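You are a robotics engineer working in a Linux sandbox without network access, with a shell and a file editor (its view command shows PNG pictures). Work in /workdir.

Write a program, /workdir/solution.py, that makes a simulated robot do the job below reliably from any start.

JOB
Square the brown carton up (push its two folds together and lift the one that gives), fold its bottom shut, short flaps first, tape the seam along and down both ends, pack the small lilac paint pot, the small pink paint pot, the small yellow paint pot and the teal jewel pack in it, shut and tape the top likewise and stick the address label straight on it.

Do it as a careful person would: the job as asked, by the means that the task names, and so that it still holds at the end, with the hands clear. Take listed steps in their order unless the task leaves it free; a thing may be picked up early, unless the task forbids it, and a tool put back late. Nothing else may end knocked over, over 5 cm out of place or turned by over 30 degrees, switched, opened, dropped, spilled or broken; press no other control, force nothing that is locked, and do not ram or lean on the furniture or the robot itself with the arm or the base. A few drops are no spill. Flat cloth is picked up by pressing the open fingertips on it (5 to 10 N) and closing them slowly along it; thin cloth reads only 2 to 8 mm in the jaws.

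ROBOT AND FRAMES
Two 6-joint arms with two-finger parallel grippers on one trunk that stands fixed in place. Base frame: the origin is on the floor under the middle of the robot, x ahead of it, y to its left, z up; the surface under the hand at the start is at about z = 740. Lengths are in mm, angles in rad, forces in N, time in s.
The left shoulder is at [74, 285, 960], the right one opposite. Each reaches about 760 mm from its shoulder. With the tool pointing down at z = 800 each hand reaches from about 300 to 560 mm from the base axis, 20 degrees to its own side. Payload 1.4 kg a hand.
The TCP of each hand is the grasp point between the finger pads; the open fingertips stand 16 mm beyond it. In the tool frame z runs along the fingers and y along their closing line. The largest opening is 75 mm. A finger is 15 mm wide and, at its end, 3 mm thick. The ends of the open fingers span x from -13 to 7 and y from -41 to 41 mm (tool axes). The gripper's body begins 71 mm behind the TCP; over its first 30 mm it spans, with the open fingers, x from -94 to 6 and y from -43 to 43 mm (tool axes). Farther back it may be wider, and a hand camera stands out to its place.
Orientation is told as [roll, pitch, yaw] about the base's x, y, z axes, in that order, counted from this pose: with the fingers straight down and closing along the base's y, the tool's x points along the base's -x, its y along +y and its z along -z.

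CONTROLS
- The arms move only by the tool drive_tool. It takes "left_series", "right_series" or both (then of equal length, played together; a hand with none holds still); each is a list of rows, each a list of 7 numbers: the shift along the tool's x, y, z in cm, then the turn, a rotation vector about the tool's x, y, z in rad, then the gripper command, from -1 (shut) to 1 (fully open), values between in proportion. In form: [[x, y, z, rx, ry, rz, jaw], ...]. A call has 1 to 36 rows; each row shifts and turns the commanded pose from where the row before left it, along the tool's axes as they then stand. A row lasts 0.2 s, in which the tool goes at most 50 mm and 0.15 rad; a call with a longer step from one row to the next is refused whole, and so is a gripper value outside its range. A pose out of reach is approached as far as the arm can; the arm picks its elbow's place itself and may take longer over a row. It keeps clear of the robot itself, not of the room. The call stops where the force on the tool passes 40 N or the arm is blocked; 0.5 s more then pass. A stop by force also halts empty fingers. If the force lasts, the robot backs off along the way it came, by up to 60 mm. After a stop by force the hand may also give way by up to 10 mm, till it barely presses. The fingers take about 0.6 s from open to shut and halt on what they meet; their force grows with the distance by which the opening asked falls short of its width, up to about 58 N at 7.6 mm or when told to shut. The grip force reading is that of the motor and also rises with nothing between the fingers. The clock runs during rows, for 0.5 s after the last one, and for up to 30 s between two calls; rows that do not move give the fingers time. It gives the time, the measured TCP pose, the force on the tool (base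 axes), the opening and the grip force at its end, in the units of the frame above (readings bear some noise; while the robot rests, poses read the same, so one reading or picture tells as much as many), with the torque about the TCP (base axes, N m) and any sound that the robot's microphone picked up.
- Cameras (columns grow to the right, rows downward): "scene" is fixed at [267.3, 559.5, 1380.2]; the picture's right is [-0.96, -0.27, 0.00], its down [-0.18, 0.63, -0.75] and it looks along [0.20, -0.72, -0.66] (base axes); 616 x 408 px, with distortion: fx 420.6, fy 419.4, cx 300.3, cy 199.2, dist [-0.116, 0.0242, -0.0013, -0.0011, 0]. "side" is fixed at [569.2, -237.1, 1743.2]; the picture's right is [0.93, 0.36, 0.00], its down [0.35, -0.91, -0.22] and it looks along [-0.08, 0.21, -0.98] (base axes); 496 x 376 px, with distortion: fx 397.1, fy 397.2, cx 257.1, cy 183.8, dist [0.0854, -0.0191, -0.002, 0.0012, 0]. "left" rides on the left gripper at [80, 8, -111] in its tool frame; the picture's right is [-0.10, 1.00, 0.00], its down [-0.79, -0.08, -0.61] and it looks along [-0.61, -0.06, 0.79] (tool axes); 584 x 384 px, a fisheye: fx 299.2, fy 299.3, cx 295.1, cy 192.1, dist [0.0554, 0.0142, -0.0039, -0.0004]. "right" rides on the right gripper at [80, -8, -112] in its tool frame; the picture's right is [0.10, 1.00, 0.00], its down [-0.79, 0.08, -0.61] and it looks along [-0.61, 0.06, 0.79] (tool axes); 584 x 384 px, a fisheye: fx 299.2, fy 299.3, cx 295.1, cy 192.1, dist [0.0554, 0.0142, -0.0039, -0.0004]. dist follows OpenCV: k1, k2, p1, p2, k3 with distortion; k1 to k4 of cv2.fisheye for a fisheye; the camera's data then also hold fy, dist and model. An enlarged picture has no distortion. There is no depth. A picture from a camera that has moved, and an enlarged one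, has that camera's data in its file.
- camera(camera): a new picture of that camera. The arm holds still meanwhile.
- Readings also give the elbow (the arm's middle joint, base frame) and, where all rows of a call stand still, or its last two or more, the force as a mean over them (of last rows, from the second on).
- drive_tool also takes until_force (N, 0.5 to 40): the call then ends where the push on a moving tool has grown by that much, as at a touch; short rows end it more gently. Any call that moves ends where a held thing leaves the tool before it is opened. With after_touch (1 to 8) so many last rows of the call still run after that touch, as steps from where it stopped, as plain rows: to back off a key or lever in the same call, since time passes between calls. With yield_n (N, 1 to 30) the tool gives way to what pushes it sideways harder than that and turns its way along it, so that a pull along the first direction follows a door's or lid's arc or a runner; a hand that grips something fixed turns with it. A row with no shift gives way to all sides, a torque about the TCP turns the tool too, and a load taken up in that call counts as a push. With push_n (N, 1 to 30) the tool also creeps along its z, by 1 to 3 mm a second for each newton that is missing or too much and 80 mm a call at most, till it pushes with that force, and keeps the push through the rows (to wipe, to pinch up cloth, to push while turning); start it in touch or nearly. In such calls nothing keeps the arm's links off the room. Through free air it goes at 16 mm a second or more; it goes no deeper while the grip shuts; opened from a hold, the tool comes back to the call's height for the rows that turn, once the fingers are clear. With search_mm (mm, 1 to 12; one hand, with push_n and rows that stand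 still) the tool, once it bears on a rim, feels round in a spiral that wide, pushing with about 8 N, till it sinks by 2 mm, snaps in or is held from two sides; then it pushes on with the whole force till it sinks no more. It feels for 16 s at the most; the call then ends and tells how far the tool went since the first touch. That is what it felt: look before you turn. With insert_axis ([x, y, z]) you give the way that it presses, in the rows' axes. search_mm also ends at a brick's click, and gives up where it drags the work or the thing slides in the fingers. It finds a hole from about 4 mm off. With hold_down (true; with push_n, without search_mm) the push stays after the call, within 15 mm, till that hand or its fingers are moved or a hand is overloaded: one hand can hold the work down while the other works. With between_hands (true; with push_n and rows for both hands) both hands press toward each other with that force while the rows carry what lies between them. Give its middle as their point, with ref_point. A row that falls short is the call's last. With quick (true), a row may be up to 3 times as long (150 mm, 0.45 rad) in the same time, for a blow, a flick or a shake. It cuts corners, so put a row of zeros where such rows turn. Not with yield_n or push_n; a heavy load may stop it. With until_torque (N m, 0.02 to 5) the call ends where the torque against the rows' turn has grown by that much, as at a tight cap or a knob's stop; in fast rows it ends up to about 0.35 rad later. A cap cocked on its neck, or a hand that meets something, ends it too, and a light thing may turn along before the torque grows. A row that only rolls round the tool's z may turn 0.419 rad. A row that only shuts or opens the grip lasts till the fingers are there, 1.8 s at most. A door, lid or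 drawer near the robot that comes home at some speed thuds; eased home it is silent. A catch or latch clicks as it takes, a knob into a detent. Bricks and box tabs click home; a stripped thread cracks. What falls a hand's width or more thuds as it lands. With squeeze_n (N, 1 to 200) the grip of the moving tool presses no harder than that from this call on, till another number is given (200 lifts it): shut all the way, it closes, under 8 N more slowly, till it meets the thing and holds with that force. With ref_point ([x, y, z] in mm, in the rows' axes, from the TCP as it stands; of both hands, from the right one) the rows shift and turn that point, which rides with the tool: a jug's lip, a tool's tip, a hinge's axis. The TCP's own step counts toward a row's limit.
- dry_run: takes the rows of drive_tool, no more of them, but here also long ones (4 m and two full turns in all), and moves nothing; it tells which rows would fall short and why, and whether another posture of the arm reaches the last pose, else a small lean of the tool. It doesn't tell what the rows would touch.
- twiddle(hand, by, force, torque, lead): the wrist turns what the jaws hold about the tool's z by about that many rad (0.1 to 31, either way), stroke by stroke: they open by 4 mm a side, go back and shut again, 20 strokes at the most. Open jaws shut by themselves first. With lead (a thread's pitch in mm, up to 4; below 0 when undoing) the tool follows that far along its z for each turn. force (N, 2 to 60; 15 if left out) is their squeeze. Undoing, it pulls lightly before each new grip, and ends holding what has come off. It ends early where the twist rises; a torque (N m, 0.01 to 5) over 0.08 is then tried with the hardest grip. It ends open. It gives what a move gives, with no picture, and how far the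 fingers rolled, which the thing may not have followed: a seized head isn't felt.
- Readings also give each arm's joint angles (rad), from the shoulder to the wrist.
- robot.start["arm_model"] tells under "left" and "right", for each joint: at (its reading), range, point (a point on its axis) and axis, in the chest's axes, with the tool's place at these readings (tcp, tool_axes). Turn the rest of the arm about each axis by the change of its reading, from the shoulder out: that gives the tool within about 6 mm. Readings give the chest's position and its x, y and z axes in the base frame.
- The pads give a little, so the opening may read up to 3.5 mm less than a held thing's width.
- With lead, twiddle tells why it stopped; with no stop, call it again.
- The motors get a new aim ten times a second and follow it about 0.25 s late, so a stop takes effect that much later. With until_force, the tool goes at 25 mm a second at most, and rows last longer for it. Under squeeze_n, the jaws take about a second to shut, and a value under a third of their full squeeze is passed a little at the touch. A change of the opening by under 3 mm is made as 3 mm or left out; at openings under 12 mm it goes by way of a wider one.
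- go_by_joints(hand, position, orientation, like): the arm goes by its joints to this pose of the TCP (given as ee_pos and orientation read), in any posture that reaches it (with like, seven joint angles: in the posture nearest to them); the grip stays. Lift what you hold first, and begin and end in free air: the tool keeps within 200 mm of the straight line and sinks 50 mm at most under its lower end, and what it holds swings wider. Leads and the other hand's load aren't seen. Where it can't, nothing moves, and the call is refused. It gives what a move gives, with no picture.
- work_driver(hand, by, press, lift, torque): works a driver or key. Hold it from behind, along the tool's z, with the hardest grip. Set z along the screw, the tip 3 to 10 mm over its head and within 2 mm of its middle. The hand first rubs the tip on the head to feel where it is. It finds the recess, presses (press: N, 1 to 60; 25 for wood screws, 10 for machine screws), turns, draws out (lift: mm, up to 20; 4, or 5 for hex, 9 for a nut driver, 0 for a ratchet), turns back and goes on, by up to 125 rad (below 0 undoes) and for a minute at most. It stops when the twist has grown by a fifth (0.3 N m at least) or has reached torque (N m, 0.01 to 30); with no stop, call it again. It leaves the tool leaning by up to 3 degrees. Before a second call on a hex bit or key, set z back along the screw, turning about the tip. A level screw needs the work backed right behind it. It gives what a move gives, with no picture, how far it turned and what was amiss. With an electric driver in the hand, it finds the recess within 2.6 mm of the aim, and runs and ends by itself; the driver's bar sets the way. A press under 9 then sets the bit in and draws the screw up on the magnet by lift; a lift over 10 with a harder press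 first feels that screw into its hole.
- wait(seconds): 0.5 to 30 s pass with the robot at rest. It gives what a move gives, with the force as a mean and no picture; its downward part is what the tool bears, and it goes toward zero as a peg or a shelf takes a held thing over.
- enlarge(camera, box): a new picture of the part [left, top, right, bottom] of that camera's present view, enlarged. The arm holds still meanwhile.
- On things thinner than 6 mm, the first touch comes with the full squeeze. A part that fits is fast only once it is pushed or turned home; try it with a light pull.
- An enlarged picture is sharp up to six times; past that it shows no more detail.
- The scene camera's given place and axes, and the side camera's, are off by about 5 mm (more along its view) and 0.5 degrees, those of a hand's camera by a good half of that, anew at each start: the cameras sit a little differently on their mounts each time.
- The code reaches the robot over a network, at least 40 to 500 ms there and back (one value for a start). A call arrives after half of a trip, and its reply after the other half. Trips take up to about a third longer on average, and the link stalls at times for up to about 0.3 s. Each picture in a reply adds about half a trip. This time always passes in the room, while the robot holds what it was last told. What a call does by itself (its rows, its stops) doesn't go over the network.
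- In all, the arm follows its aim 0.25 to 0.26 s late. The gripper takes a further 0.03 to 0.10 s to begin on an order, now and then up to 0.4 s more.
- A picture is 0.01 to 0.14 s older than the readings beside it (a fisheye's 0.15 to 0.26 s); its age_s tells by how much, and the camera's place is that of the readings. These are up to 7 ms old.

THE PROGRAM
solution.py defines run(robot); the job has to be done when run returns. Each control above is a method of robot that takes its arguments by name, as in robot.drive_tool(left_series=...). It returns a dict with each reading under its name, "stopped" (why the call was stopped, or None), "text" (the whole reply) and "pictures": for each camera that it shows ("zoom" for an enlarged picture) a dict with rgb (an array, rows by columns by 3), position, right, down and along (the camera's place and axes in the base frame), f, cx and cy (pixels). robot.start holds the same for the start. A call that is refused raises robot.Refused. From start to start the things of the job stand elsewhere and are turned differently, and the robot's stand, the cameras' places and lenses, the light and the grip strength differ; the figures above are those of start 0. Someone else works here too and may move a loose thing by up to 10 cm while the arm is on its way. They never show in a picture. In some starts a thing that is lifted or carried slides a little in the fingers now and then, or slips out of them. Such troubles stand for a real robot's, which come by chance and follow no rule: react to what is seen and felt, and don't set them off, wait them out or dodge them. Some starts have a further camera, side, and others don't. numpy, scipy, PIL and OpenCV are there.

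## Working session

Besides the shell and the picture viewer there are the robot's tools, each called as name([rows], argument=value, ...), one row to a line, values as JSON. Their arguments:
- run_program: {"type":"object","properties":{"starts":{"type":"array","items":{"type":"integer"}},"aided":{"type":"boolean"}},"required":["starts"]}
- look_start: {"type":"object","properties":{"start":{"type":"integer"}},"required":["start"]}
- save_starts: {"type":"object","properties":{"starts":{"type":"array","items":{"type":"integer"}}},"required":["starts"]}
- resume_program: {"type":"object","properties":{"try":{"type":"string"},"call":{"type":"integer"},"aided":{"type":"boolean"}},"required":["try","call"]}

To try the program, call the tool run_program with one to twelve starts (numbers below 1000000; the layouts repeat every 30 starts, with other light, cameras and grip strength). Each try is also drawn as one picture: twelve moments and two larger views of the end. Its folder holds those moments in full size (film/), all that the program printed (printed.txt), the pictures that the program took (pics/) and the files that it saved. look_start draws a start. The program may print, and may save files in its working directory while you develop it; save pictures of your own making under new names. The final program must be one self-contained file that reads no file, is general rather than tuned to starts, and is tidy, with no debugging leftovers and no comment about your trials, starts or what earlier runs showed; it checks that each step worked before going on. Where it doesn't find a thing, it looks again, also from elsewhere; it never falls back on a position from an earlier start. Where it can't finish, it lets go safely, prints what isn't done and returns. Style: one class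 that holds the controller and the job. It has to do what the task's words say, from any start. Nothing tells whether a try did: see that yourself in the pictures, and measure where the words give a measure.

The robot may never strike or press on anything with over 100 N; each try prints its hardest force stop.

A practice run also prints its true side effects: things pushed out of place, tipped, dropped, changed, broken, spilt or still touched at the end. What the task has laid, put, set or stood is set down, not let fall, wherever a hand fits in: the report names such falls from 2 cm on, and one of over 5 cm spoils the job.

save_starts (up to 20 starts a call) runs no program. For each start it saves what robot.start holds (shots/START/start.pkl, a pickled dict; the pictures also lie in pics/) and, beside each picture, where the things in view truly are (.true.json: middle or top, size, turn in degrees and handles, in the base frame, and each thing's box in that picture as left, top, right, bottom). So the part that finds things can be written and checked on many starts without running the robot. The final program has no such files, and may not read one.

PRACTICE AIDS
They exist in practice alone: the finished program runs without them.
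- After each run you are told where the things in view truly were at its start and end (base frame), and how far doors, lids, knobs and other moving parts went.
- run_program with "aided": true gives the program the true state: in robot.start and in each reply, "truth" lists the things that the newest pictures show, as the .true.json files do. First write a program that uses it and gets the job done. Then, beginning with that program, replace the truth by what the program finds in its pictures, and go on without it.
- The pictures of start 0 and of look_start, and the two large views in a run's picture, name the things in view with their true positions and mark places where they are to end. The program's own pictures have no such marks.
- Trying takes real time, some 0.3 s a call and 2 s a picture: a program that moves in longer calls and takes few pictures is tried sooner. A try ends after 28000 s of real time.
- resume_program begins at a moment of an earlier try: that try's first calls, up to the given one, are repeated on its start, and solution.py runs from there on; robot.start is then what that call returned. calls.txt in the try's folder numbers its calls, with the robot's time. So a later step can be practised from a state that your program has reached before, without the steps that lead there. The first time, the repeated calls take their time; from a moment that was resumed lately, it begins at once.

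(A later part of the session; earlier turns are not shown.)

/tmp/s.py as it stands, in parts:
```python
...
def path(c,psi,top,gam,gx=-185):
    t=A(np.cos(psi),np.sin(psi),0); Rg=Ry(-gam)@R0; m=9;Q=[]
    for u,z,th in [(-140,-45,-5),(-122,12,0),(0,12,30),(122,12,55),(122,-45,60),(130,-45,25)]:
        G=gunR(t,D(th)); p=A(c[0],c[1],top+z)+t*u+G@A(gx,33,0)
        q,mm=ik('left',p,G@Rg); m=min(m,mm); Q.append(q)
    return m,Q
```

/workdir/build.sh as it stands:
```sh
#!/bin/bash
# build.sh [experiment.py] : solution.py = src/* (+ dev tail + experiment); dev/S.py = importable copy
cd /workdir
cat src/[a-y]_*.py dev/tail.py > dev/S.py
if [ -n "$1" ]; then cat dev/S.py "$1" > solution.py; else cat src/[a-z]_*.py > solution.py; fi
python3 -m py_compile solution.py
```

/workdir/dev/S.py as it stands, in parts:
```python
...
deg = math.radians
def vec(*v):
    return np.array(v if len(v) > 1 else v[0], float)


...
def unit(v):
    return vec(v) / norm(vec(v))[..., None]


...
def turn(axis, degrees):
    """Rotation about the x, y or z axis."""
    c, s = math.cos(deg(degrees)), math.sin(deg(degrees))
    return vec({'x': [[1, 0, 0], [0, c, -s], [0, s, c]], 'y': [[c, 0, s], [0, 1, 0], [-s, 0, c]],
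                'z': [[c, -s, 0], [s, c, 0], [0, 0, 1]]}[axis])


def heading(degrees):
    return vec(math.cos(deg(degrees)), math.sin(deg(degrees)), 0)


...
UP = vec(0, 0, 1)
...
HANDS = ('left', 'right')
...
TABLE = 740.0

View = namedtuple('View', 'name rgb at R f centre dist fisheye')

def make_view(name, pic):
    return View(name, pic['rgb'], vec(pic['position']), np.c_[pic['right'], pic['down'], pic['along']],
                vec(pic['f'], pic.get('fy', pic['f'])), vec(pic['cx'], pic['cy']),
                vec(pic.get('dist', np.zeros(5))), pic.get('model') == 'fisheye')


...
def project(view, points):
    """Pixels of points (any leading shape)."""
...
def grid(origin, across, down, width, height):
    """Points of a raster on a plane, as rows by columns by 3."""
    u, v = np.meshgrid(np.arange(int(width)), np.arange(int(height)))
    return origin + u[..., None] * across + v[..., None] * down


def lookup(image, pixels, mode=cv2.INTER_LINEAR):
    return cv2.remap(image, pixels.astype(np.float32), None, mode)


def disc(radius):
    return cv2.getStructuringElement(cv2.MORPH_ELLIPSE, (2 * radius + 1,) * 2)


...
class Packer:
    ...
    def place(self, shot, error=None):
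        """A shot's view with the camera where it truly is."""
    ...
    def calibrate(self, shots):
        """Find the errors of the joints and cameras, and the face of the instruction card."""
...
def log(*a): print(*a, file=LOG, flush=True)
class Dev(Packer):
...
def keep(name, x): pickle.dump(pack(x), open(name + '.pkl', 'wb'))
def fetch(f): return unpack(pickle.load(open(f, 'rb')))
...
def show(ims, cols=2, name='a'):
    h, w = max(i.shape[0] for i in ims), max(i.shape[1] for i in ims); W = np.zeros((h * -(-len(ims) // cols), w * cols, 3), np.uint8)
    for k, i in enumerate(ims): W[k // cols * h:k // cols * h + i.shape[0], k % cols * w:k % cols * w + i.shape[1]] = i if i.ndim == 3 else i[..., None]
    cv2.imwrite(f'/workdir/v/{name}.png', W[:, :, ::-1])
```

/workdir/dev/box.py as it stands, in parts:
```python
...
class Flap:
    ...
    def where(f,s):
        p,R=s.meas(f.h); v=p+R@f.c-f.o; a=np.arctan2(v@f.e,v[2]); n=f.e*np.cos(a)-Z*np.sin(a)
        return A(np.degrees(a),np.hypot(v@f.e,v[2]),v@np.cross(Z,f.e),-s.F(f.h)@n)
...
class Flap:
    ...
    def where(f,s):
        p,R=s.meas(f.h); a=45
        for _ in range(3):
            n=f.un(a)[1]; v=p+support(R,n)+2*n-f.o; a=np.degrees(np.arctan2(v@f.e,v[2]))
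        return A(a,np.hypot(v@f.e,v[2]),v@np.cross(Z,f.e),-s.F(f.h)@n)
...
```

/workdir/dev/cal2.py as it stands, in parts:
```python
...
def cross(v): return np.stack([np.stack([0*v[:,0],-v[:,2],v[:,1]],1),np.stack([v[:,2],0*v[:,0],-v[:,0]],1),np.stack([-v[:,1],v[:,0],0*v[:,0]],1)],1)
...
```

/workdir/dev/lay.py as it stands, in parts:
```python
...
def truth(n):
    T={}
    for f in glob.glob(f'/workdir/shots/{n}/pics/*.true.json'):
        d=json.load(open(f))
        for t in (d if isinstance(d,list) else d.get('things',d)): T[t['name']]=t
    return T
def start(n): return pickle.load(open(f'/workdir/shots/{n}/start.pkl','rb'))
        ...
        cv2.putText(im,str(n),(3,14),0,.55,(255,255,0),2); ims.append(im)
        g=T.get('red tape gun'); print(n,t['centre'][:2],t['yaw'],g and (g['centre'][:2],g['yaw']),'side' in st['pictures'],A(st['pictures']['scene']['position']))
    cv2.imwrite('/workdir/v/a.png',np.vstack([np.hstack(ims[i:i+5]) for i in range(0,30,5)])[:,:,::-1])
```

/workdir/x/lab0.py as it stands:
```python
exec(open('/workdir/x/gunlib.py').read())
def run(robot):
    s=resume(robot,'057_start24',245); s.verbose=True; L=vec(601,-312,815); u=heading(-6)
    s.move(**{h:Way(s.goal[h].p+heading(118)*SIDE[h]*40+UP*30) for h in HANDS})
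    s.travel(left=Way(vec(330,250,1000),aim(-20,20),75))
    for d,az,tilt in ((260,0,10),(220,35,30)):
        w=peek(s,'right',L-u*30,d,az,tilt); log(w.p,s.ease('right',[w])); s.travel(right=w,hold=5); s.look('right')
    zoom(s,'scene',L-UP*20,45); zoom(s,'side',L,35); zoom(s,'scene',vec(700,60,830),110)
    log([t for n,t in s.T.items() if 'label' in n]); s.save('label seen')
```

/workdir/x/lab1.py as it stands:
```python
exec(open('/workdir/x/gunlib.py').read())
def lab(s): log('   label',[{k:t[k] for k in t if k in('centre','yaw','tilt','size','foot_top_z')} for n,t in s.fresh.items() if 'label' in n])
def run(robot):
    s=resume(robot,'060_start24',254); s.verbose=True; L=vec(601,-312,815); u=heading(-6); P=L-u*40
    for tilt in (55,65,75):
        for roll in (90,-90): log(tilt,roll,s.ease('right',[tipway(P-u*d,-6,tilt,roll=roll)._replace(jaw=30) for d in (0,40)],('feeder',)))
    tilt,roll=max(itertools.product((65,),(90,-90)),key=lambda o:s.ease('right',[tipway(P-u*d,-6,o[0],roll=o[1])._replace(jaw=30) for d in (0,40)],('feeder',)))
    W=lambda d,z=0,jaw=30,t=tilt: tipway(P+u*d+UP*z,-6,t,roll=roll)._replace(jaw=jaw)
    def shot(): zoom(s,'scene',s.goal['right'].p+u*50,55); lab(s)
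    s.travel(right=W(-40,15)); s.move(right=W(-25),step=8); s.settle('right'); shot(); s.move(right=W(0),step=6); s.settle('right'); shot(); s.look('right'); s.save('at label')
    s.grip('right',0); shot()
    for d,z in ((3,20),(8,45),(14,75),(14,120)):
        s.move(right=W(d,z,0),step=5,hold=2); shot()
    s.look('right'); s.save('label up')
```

View /workdir/v/a.png

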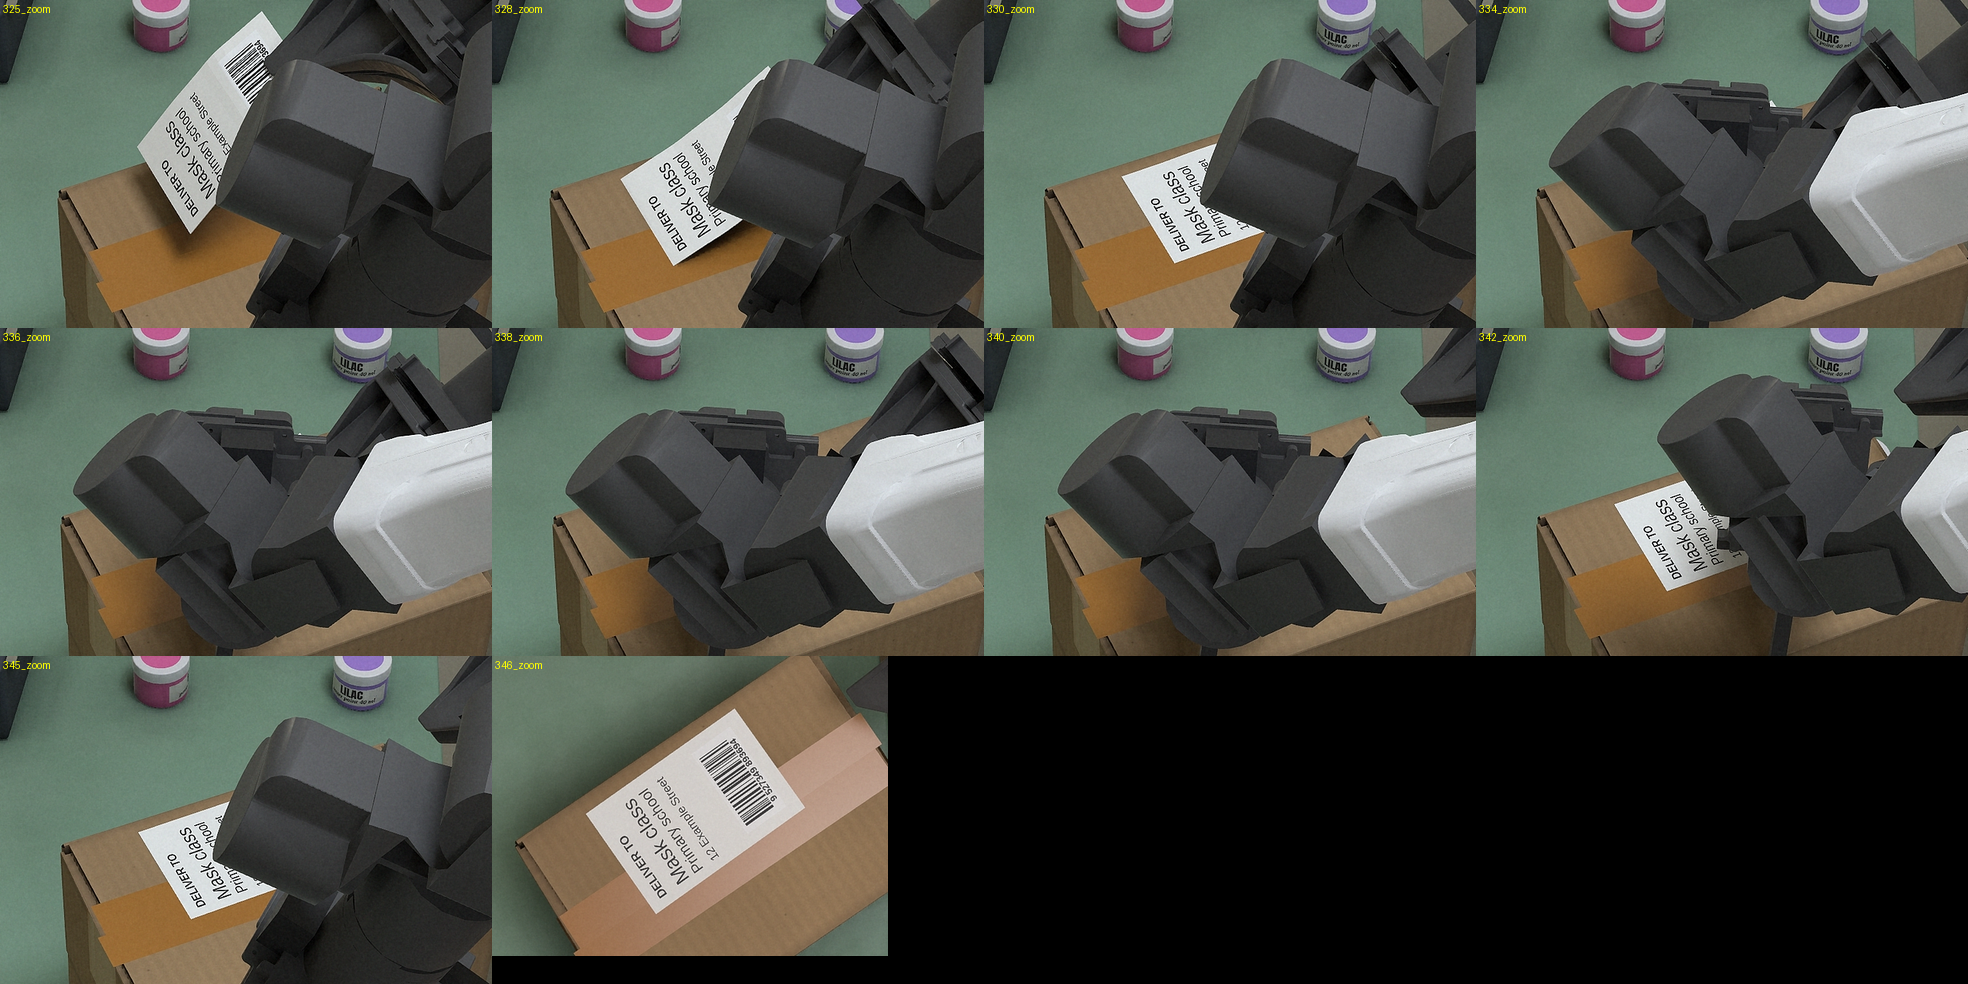

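```bash
cd /workdir
cat > dev/col.py <<'E'
from S import *
import lay, glob
def tablecol(v):
    P=grid(vec(300,-350,740),vec(0,12,0),vec(12,0,0),65,32); uv=project(v,P); h,w=v.rgb.shape[:2]
    ok=(uv>2).all(-1)&(uv<(w-2,h-2)).all(-1)&(((P-v.at)@v.R)[...,2]>0)
    c=np.log(lookup(cv2.blur(v.rgb,(3,3)),uv)[ok]+4.); g=c[(c[:,1]-c[:,0]>.12)&(c[:,1]-c[:,2]>-.03)]
    return np.median(g,0) if len(g)>20 else None
S={}
for n in range(30):
    st=lay.start(n); T=lay.truth(n)
    for nm,p in st['pictures'].items():
        v=make_view(nm,p); t=tablecol(v)
        if t is None: continue
        S.setdefault('table abs',[]).append(t)
        if nm in HANDS: continue
        def add(k,P):
            uv=project(v,vec(P))
            if (uv>2).all() and (uv<vec(v.rgb.shape[1::-1])-3).all(): S.setdefault(k,[]).append(np.log(v.rgb[int(uv[1]+.5),int(uv[0]+.5)]+4.)-t)
        for k,o in T.items():
            if 'pot' in k: add(k,vec(o['centre'])+UP*19)
            if 'pack' in k: add(k,vec(o['centre'])+UP*13+heading(o['yaw']+90)*12)
            if k=='address label': add(k,vec(o['centre'])+heading(o['yaw']+90)*45+heading(o['yaw'])*-25)
            if k=='brown carton': add(k,o['centre'])
            if 'gun' in k: G=turn('z',o['yaw']); O=vec(o['centre'])+G@vec(141.5,-50,0); add('handle',O+G@vec(-240,33,12)); add('hub',O+G@vec(-105,60,29)); add('roll',O+G@vec(-105,60+46,25))
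np.set_printoptions(precision=2)
for k,c in S.items():
    c=vec(c); f=np.c_[c[:,0]-c[:,1],c[:,2]-c[:,1],c[:,1]]; print(k[:20].ljust(20),len(c),*np.percentile(f,(10,25,50,75,90),0).T)
E
cd v; python3 ../dev/col.py
```

```text
table abs            120 [-0.24 -0.23 -0.21 -0.19 -0.17] [-0.14 -0.12 -0.11 -0.09 -0.08] [4.77 4.83 4.91 4.96 5.02]
brown carton         56 [0.37 0.38 0.39 0.4  0.41] [-0.21 -0.18 -0.17 -0.15 -0.14] [-0.53 -0.37 -0.22 -0.16 -0.13]
small lilac paint po 60 [0.2  0.22 0.37 0.4  0.41] [0.12 0.19 0.5  0.58 0.6 ] [-0.98 -0.38 -0.12 -0.06  0.12]
small pink paint pot 60 [0.2  0.42 0.84 0.88 0.91] [0.09 0.23 0.47 0.51 0.54] [-0.85 -0.57 -0.33 -0.25 -0.04]
small yellow paint p 60 [0.21 0.24 0.3  0.32 0.34] [-1.66 -1.5  -1.04 -0.05  0.08] [-0.5  -0.08  0.23  0.34  0.37]
teal jewel pack      60 [-0.22 -0.04  0.08  0.13  0.18] [0.03 0.06 0.1  0.12 0.14] [-0.97 -0.44  0.03  0.31  0.44]
address label        60 [0.18 0.19 0.2  0.21 0.21] [0.1  0.1  0.11 0.12 0.18] [-0.65  0.1   0.28  0.45  0.5 ]
handle               20 [0.18 0.2  0.79 0.97 1.03] [-0.02  0.01  0.1   0.14  0.16] [-1.11 -0.8  -0.58 -0.29 -0.17]
hub                  19 [0.59 0.66 1.06 1.15 1.18] [0.01 0.04 0.06 0.13 0.15] [-0.98 -0.8  -0.71 -0.38 -0.22]
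roll                 16 [0.19 0.37 0.57 0.68 1.11] [-0.62 -0.53 -0.15  0.02  0.1 ] [-1.17 -0.79 -0.44 -0.24  0.06]
```

```bash
cd /workdir; cat > dev/t.py <<'E'
from S import *
import glob
ims=[]
for n in (24,6,1):
    shots,mount,T,fixed=fetch(f'/workdir/runs/040_start{n}/shots.pkl'); o={}
    for v,j in shots:
        c=np.log(cv2.blur(v.rgb,(3,3)).reshape(-1,3)+4.); r,b=c[:,0]-c[:,1],c[:,2]-c[:,1]; g=(r<-.12)&(r>-.4)&(b<.0)
        o.setdefault(v.name,[]).append([g.mean(),np.median(r[g]),np.median(b[g]),np.median(c[g,1])])
    for k,x in o.items(): print(n,k,np.round(vec(x).min(0),2).tolist(),np.round(vec(x).max(0),2).tolist())
    if n==6: ims=[v.rgb for v,j in shots if v.name in HANDS]
show([cv2.resize(i,None,fx=.7,fy=.7,interpolation=cv2.INTER_AREA) for i in ims],4)
E
cd v; python3 ../dev/t.py
```

```text
24 scene [0.2, -0.21, -0.13, 4.88] [0.2, -0.21, -0.13, 4.88]
24 side [0.29, -0.17, -0.16, 4.74] [0.29, -0.17, -0.16, 4.74]
24 left [0.09, -0.16, -0.16, 4.78] [0.26, -0.15, -0.14, 4.97]
24 right [0.11, -0.18, -0.18, 4.62] [0.19, -0.17, -0.15, 4.88]
6 scene [0.12, -0.19, -0.14, 4.77] [0.12, -0.19, -0.14, 4.77]
6 side [0.21, -0.21, -0.11, 4.83] [0.21, -0.21, -0.11, 4.83]
6 left [0.08, -0.22, -0.1, 4.45] [0.26, -0.21, -0.08, 4.77]
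6 right [0.11, -0.27, -0.11, 4.7] [0.27, -0.27, -0.1, 4.86]
1 scene [0.2, -0.24, -0.06, 4.98] [0.2, -0.24, -0.06, 4.98]
1 side [0.33, -0.24, -0.08, 4.97] [0.33, -0.24, -0.08, 4.97]
1 left [0.11, -0.24, -0.1, 4.7] [0.27, -0.23, -0.08, 4.96]
1 right [0.08, -0.2, -0.13, 4.79] [0.24, -0.19, -0.1, 5.0]
```

View /workdir/v/a.png

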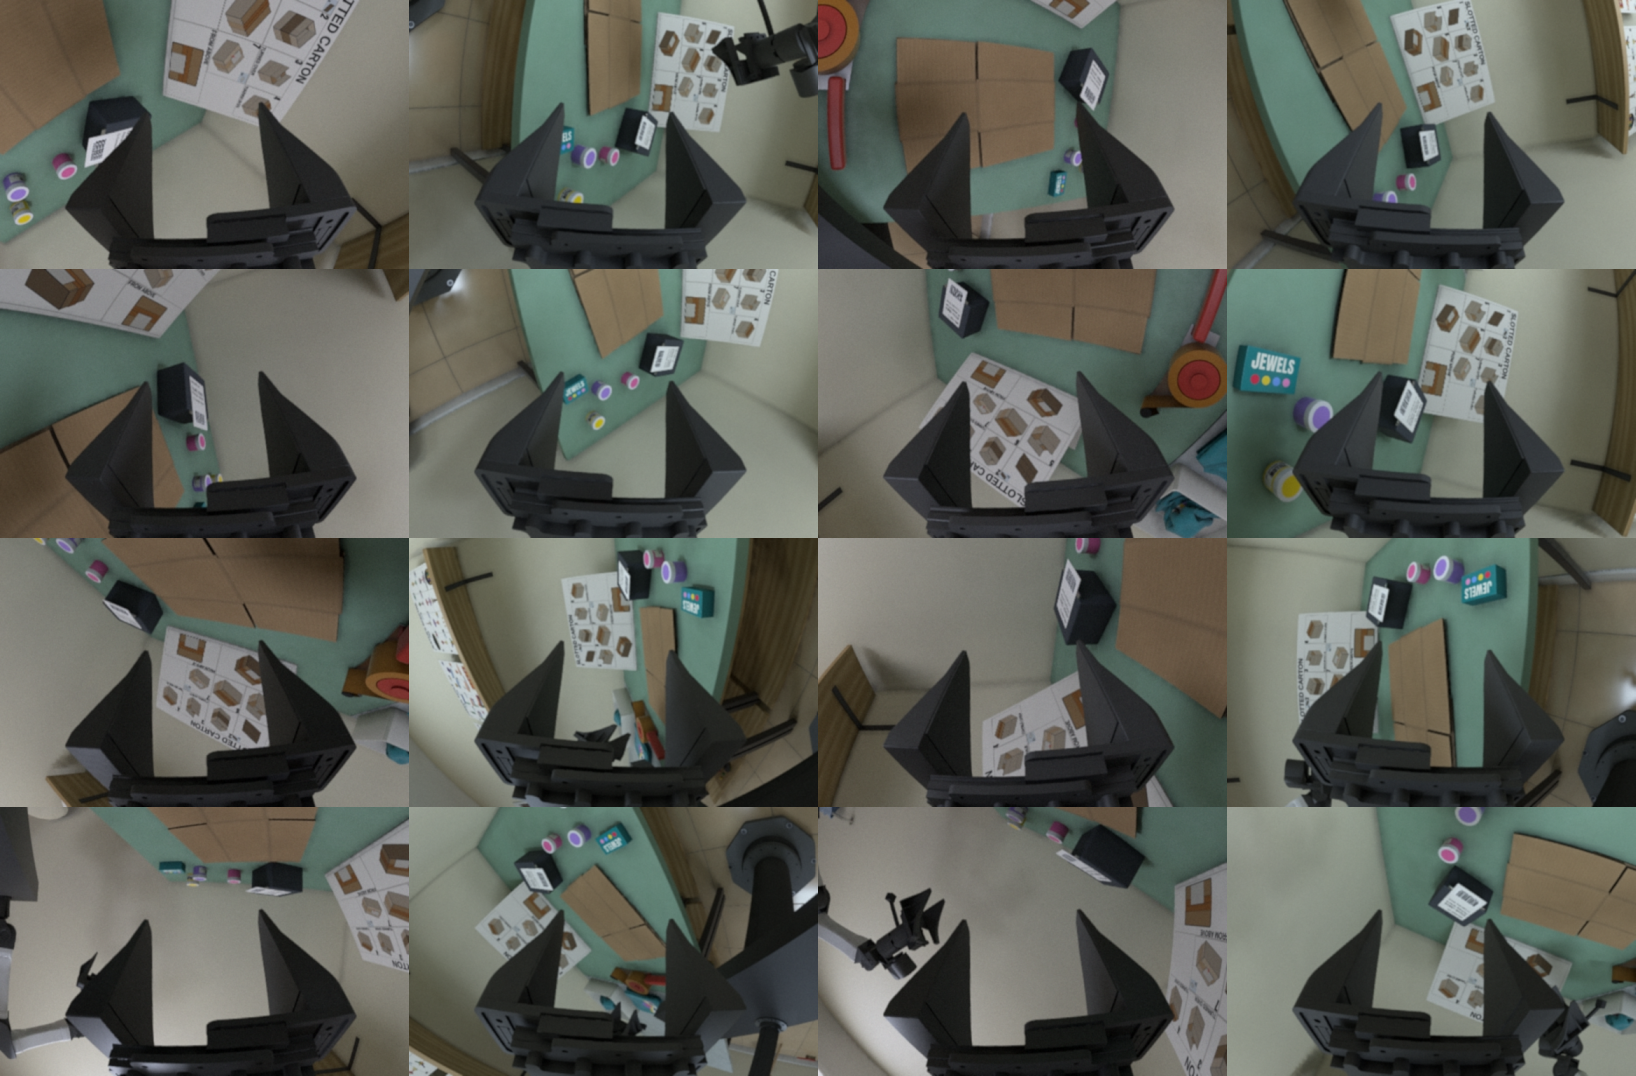

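```bash
cd /workdir; cat > src/b_see.py <<'E'
# ---------------------------------------------------------------- finding things

# Log red/green and log blue/green of each colour, counted from the table's, and how far they may be off.
COLOURS = {'green': (0, 0, .11, .09), 'brown': (.42, -.2, .19, .19), 'lilac': (.38, .6, .25, .28),
           'pink': (.88, .48, .32, .24), 'yellow': (.33, -1.5, .25, .8), 'teal': (-.8, .17, .55, .2),
           'red': (1.05, .08, .42, .22), 'plain': (.18, .11, .12, .12)}
MAP_LOW, MAP_STEP, MAP_SIZE = vec(80, -620), 4, (220, 330)
Place = namedtuple('Place', 'at yaw shape match doubt', defaults=((), 1, None))


def tints(rgb):
    logs = np.log(cv2.GaussianBlur(rgb.astype(np.float32), (0, 0), .6) + 3)
    return np.dstack([logs[..., 0] - logs[..., 1], logs[..., 2] - logs[..., 1], logs[..., 1]])


def table_tint(pictures):
    pixels = np.vstack([tints(rgb)[::4, ::4].reshape(-1, 3) for rgb in pictures])
    return np.median(pixels[(abs(pixels[:, 0] + .25) < .15) & (pixels[:, 1] < -.02) & (pixels[:, 2] > 4)], 0)


def likeness(tint, colour):
    """How much (0 to 1) each pixel is of a colour; 'dark' and 'white' are kinds of plain."""
    if colour in ('dark', 'white'):
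        light = np.clip(tint[..., 2] / .3 + 2.5, 0, 1)
        return (1 - light) * likeness(tint * .5 + (.09, .055, 0), 'plain') if colour == 'dark' else light * likeness(tint, 'plain')
    red, blue, by_red, by_blue = COLOURS[colour]
    return np.clip(2 - 1.5 * np.hypot((tint[..., 0] - red) / by_red, (tint[..., 1] - blue) / by_blue), 0, 1)


def in_view(view, points, pixels):
    inside = (pixels >= 1).all(-1) & (pixels < vec(view.rgb.shape[1::-1]) - 2).all(-1)
    return inside & (unit(points - view.at) @ view.R[:, 2] > .3)


def votes(views, colour, z):
    """A map of the plane at height z: positive where the views show the colour, negative where they show another."""
    points = grid(vec(*MAP_LOW, z), vec(0, MAP_STEP, 0), vec(MAP_STEP, 0, 0), *MAP_SIZE[::-1])
    total, weight = 0, .5
    for view in views:
        pixels = project(view, points)
        tint, seen = lookup(view.tint, pixels), in_view(view, points, pixels)
        like = likeness(tint, colour)
        other = np.maximum(likeness(tint, 'green'), .4 * (1 - likeness(tint, 'dark'))) * (1 - like)
        total, weight = total + seen * (like - other), weight + seen * (like + other)
    return (total / weight).astype(np.float32)


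def scout(views, marks, yaws, allowed):
    """The best place and yaw for a pattern of (colour, height, points) among the allowed cells of the map."""
    maps = [np.pad(votes(views, colour, z), 100, constant_values=-1) for colour, z, _ in marks]
    best = Place(None, 0, (), -1)
    for yaw in yaws:
        score = np.zeros(MAP_SIZE, np.float32)
        for plane, (_, _, points) in zip(maps, marks):
            for i, j in (vec(points) @ turn('z', yaw)[:2, :2].T / MAP_STEP + 100.5).astype(int):
                score += plane[i:i + MAP_SIZE[0], j:j + MAP_SIZE[1]] / len(points) / len(marks)
        cell = np.unravel_index(np.where(allowed, score, -1).argmax(), MAP_SIZE)
        if score[cell] > best.match:
            best = Place(vec(*(MAP_LOW + vec(cell) * MAP_STEP), 0), yaw, (), score[cell])
    return best


def outline(faces):
    """Points all round each face (faces by points by 3)."""
    count = max(1, 40 // faces.shape[1])
    shares = ((np.arange(count) + .5) / count)[:, None]
    sides = faces[:, :, None] + (np.roll(faces, -1, 1) - faces)[:, :, None] * shares
    return sides.reshape(len(faces), -1, 3)


def edges(view, colour, faces, reach):
    """Where the picture has the silhouette of some faces: which outline points show, their normals, and by how
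    many pixels the edge lies outside of each (nan where there is none)."""
    points, corners = outline(faces), project(view, faces)
    pixels, count = project(view, points), points.shape[1] // faces.shape[1]
    along = unit(project(view, points + np.repeat(np.roll(faces, -1, 1) - faces, count, 1) * .01) - pixels + 1e-9)
    mask = np.zeros(view.rgb.shape[:2], np.uint8)
    for ends, sides in zip(corners, pixels.reshape(*corners.shape[:2], count, 2)):
        ring = np.concatenate([ends[:, None], sides], 1).reshape(-1, 2)
        cv2.fillPoly(mask, [np.round(ring * 8).astype(np.int32)], 1, shift=3)
    mask = cv2.morphologyEx(mask, cv2.MORPH_CLOSE, disc(3))
    normals = along[..., ::-1] * (1, -1)
    side = (lookup(mask, pixels - 2.5 * normals, cv2.INTER_NEAREST).astype(int)
            - lookup(mask, pixels + 2.5 * normals, cv2.INTER_NEAREST))
    shown = (side != 0) & in_view(view, points, pixels + 4 * normals) & in_view(view, points, pixels - 4 * normals)
    normals = (normals * side[..., None])[shown]
    if not shown.any():
        return shown, normals, np.zeros(0)
    steps = np.arange(-reach - 3, reach + 4)
    line = pixels[shown][:, None] + normals[:, None] * steps[:, None]
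    tint = lookup(view.tint, line)
    like = ndimage.maximum_filter1d(likeness(tint, colour), 1, 1)
    hidden = likeness(tint, 'dark') * (colour != 'white') + ~in_view(view, points[shown][:, None], line)
    window = np.lib.stride_tricks.sliding_window_view(like, 7, 1)
    drop = (window[..., :3].sum(-1) - window[..., 4:].sum(-1)) / 3
    best = (drop - .3 * abs(steps[3:-3]) / reach).argmax(1)
    rows = np.arange(len(best))
    inside, outside = window[rows, best, :2].mean(1), window[rows, best, 5:].mean(1)
    share = np.clip((window[rows, best] - outside[:, None]) / np.maximum(inside - outside, .1)[:, None], 0, 1)
    offsets = steps[best] + share.sum(1) - .5
    offsets[(drop[rows, best] < .4) | (hidden[rows, best + 5] + hidden[rows, best + 6] > .6)] = np.nan
    clear = hidden[:, reach:reach + 7].sum(1) < 1
    shown[shown] = clear
    return shown, normals[clear], offsets[clear]


def fit(views, model, place, spread, lift=.01):
    """Refine a place by laying the model's silhouettes on the pictures' edges.

    model(*shape) gives (colour, faces) pairs in the thing's frame; spread is how far x and y, the yaw and each
    number of the shape may be off. With lift, the height is let free by so much.
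    """
    def posed(x):
        return [(colour, faces @ turn('z', x[3]).T + x[:3]) for colour, faces in model(*x[4:])]

    first = x = np.r_[place.at, place.yaw, place.shape]
    spread = vec(spread[0], spread[0], lift, *spread[1:])
    for reach in (16, 12, 8, 5, 4, 3, 3):
        parts, nudged = posed(x), [posed(x + d) for d in np.diag(spread) * 1e-2]
        rows, misses = [np.c_[np.eye(len(x)), (first - x) / spread]], [np.full(1, np.nan)]
        for view, (k, (colour, faces)) in itertools.product(views, enumerate(parts)):
            shown, normals, offsets = edges(view, colour, faces, reach)
            found = np.isfinite(offsets)
            misses.append(offsets)
            if found.any():
                pixels = project(view, vec([outline(part[k][1])[shown][found] for part in [parts] + nudged]))
                slopes = ((pixels[1:] - pixels[0]) * normals[found]).sum(-1).T * 100
                weight = 1 / np.sqrt(1 + (offsets[found] / (reach / 3)) ** 2) / max(1, reach / 4)
                rows.append(np.c_[slopes, offsets[found]] * weight[:, None] / math.sqrt(1 + found.sum() / 20))
        rows = np.vstack(rows)
        doubt = np.linalg.inv(rows[:, :-1].T @ rows[:, :-1])
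        x = x + doubt @ rows[:, :-1].T @ rows[:, -1] * spread
    return Place(x[:3], x[3], x[4:], np.mean(abs(np.concatenate(misses)) < 2), np.sqrt(np.diag(doubt)) * spread)


def ring(radius, x=0, y=0, count=12):
    angles = np.arange(count) * 2 * math.pi / count
    return np.c_[x + radius * np.cos(angles), y + radius * np.sin(angles)]


def lattice(xs, ys):
    return vec(list(itertools.product(xs, ys)))


def flat(points, z):
    return np.c_[points, np.full(len(points), z)][None]


def slab(x0, x1, y0, y1, low, high):
    """The faces of a box."""
    plan = [(x0, y0), (x1, y0), (x1, y1), (x0, y1)]
    sides = [[(*a, low), (*b, low), (*b, high), (*a, high)] for a, b in zip(plan, plan[1:] + plan[:1])]
    return np.vstack([flat(plan, high), sides])


LENGTH, WIDTH, HEIGHT, FLAP, BOARD = 220, 150, 101, 76, 3.5      # the carton's inside, and its flaps
RIM = {'bottom': TABLE + FLAP + HEIGHT, 'top': TABLE + 2 + HEIGHT}      # of the long flaps' hinges, by the end that is up


def walls(opening):
    """For each wall of the carton's cross-section, a long one first: its ends and its outward normal."""
    along, across = vec(LENGTH, 0, 0), WIDTH * heading(180 - opening)
    corners = -along / 2 + vec([0 * along, along, along + across, across])
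    return [(a, b, np.cross(unit(b - a), UP)) for a, b in zip(corners, np.roll(corners, -1, 0))]


def lying_carton(opening):
    """x runs from the middle of the wall that it lies on toward the fold that stays down."""
    depth = (HEIGHT / 2 + FLAP) * UP
    faces = vec([vec([a - depth, b - depth, b + depth, a + depth]) + out * BOARD for a, b, out in walls(opening)])
    return [('brown', faces[..., [0, 2, 1]] + UP * (TABLE + BOARD))]


def standing_carton(rim, opening, *flaps):
    """The flaps at the upper end, in the order: right, far, left, near, as seen along x."""
    faces = []
    for k, ((a, b, out), angle) in enumerate(zip(walls(opening), flaps)):
        hinge, slot = UP * (rim - 4 * (k % 2)), unit(b - a) * 2
        tip = hinge + FLAP * (UP * math.cos(deg(angle)) - out * math.sin(deg(angle)))
        faces += [vec([a + UP * TABLE, b + UP * TABLE, b + hinge, a + hinge]) + out * BOARD,
                  vec([a + slot + hinge, b - slot + hinge, b - slot + tip, a + slot + tip]) + out * BOARD * .7]
    return [('brown', vec(faces) - WIDTH / 2 * heading(180 - opening))]


# For each small thing: its pattern, the yaws to try, its model, and the blocks (low, high) that it fills.
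Kind = namedtuple('Kind', 'marks yaws model blocks')
KINDS = {f'{colour} pot': Kind([(colour, 778, ring(10)), ('white', 778, ring(20))], [0],
                               lambda colour=colour: [(colour, flat(ring(16.5, count=20), 778))],
                               [((-21, -21, TABLE), (21, 21, 778))]) for colour in ('lilac', 'pink', 'yellow')}
KINDS['jewel pack'] = Kind([('teal', 766, lattice((-31, 31), (-18, 0, 18))), ('teal', 750, lattice((-28, 0, 28), (-15, 15)))],
                           range(0, 180, 10), lambda: [('teal', slab(-35, 35, -22.5, 22.5, TABLE, 766))],
                           [((-35, -23, TABLE), (35, 23, 766))])
KINDS['label'] = Kind([('white', 815, lattice((-52, -25, 0, 25, 52), (-33, 33))),
                       ('dark', 815, np.vstack([lattice((-15, 20, 55), (-48, 48)), lattice([70], (-30, 0, 30))]))],
                      range(-60, 80, 6), lambda: [('white', flat([(-57, -38), (57, -38), (57, 38), (-57, 38)], 815))],
                      [((-36, -60, TABLE), (88, 60, 815)), ((-57, -38, 813), (0, 38, 816))])
KINDS['tape gun'] = Kind([('red', 798, ring(24, -105, 60)), ('red', 772, lattice(range(-290, -180, 20), (28, 38)))],
                         range(-30, 110, 4), lambda: [('red', flat(ring(38, -105, 60, 20), 798)),
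                                                      ('red', slab(-300, -164, 22, 44, 748, 782))],
                         [((-300, 22, TABLE), (-160, 44, 783)), ((-160, 5, TABLE), (-50, 114, 798)),
                          ((-60, -13, TABLE), (13, 50, 795))])


E
python3 - <<'E'
import re
p='/workdir/src/a_math.py'; s=open(p).read()
s=s.replace("View = namedtuple('View', 'name rgb at R f centre dist fisheye')","View = namedtuple('View', 'name rgb at R f centre dist fisheye tint', defaults=[None])")
open(p,'w').write(s)
E
cat > dev/see1.py <<'E'
from S import *
import lay
def load(n):
    f=f'/workdir/v/views{n}.pkl'
    if os.path.exists(f): return fetch(f)
    shots,mount,T,fixed=fetch(f'/workdir/runs/040_start{n}/shots.pkl')
    class R: start=lay.start(n)
    s=Dev(R); s.mount=mount; s.calibrate(shots); views=[s.place(x) for x in shots]
    cast={k:table_tint([v.rgb for v in views if v.name==k]) for k in s.error}
    views=[v._replace(tint=tints(v.rgb)-cast[v.name].astype(np.float32)) for v in views]; T=dict(lay.truth(n),**T)
    keep(f[:-4],(views,T,s.card)); return views,T,s.card
def classes(v):
    C=dict(green=(0,140,0),brown=(200,120,40),lilac=(160,100,255),pink=(255,80,200),yellow=(255,255,0),teal=(0,220,220),red=(255,0,0),white=(255,255,255),dark=(60,60,120))
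    return np.clip(sum(likeness(v.tint,k)[...,None]*vec(c) for k,c in C.items()),0,255).astype(np.uint8)
if __name__=='__main__':
    ims=[]
    for n,ks in ((24,(0,4,9,14)),(6,(0,2,9,15)),(1,(0,3,8,17))):
        views,T,card=load(n); ims+=[cv2.resize(classes(views[k]),(440,290),interpolation=cv2.INTER_AREA) for k in ks]
    show(ims,4)
E
./build.sh x/lab0.py; cd v; time python3 ../dev/see1.py
```

```text
real	0m41.862s
user	0m46.631s
sys	0m2.554s
```

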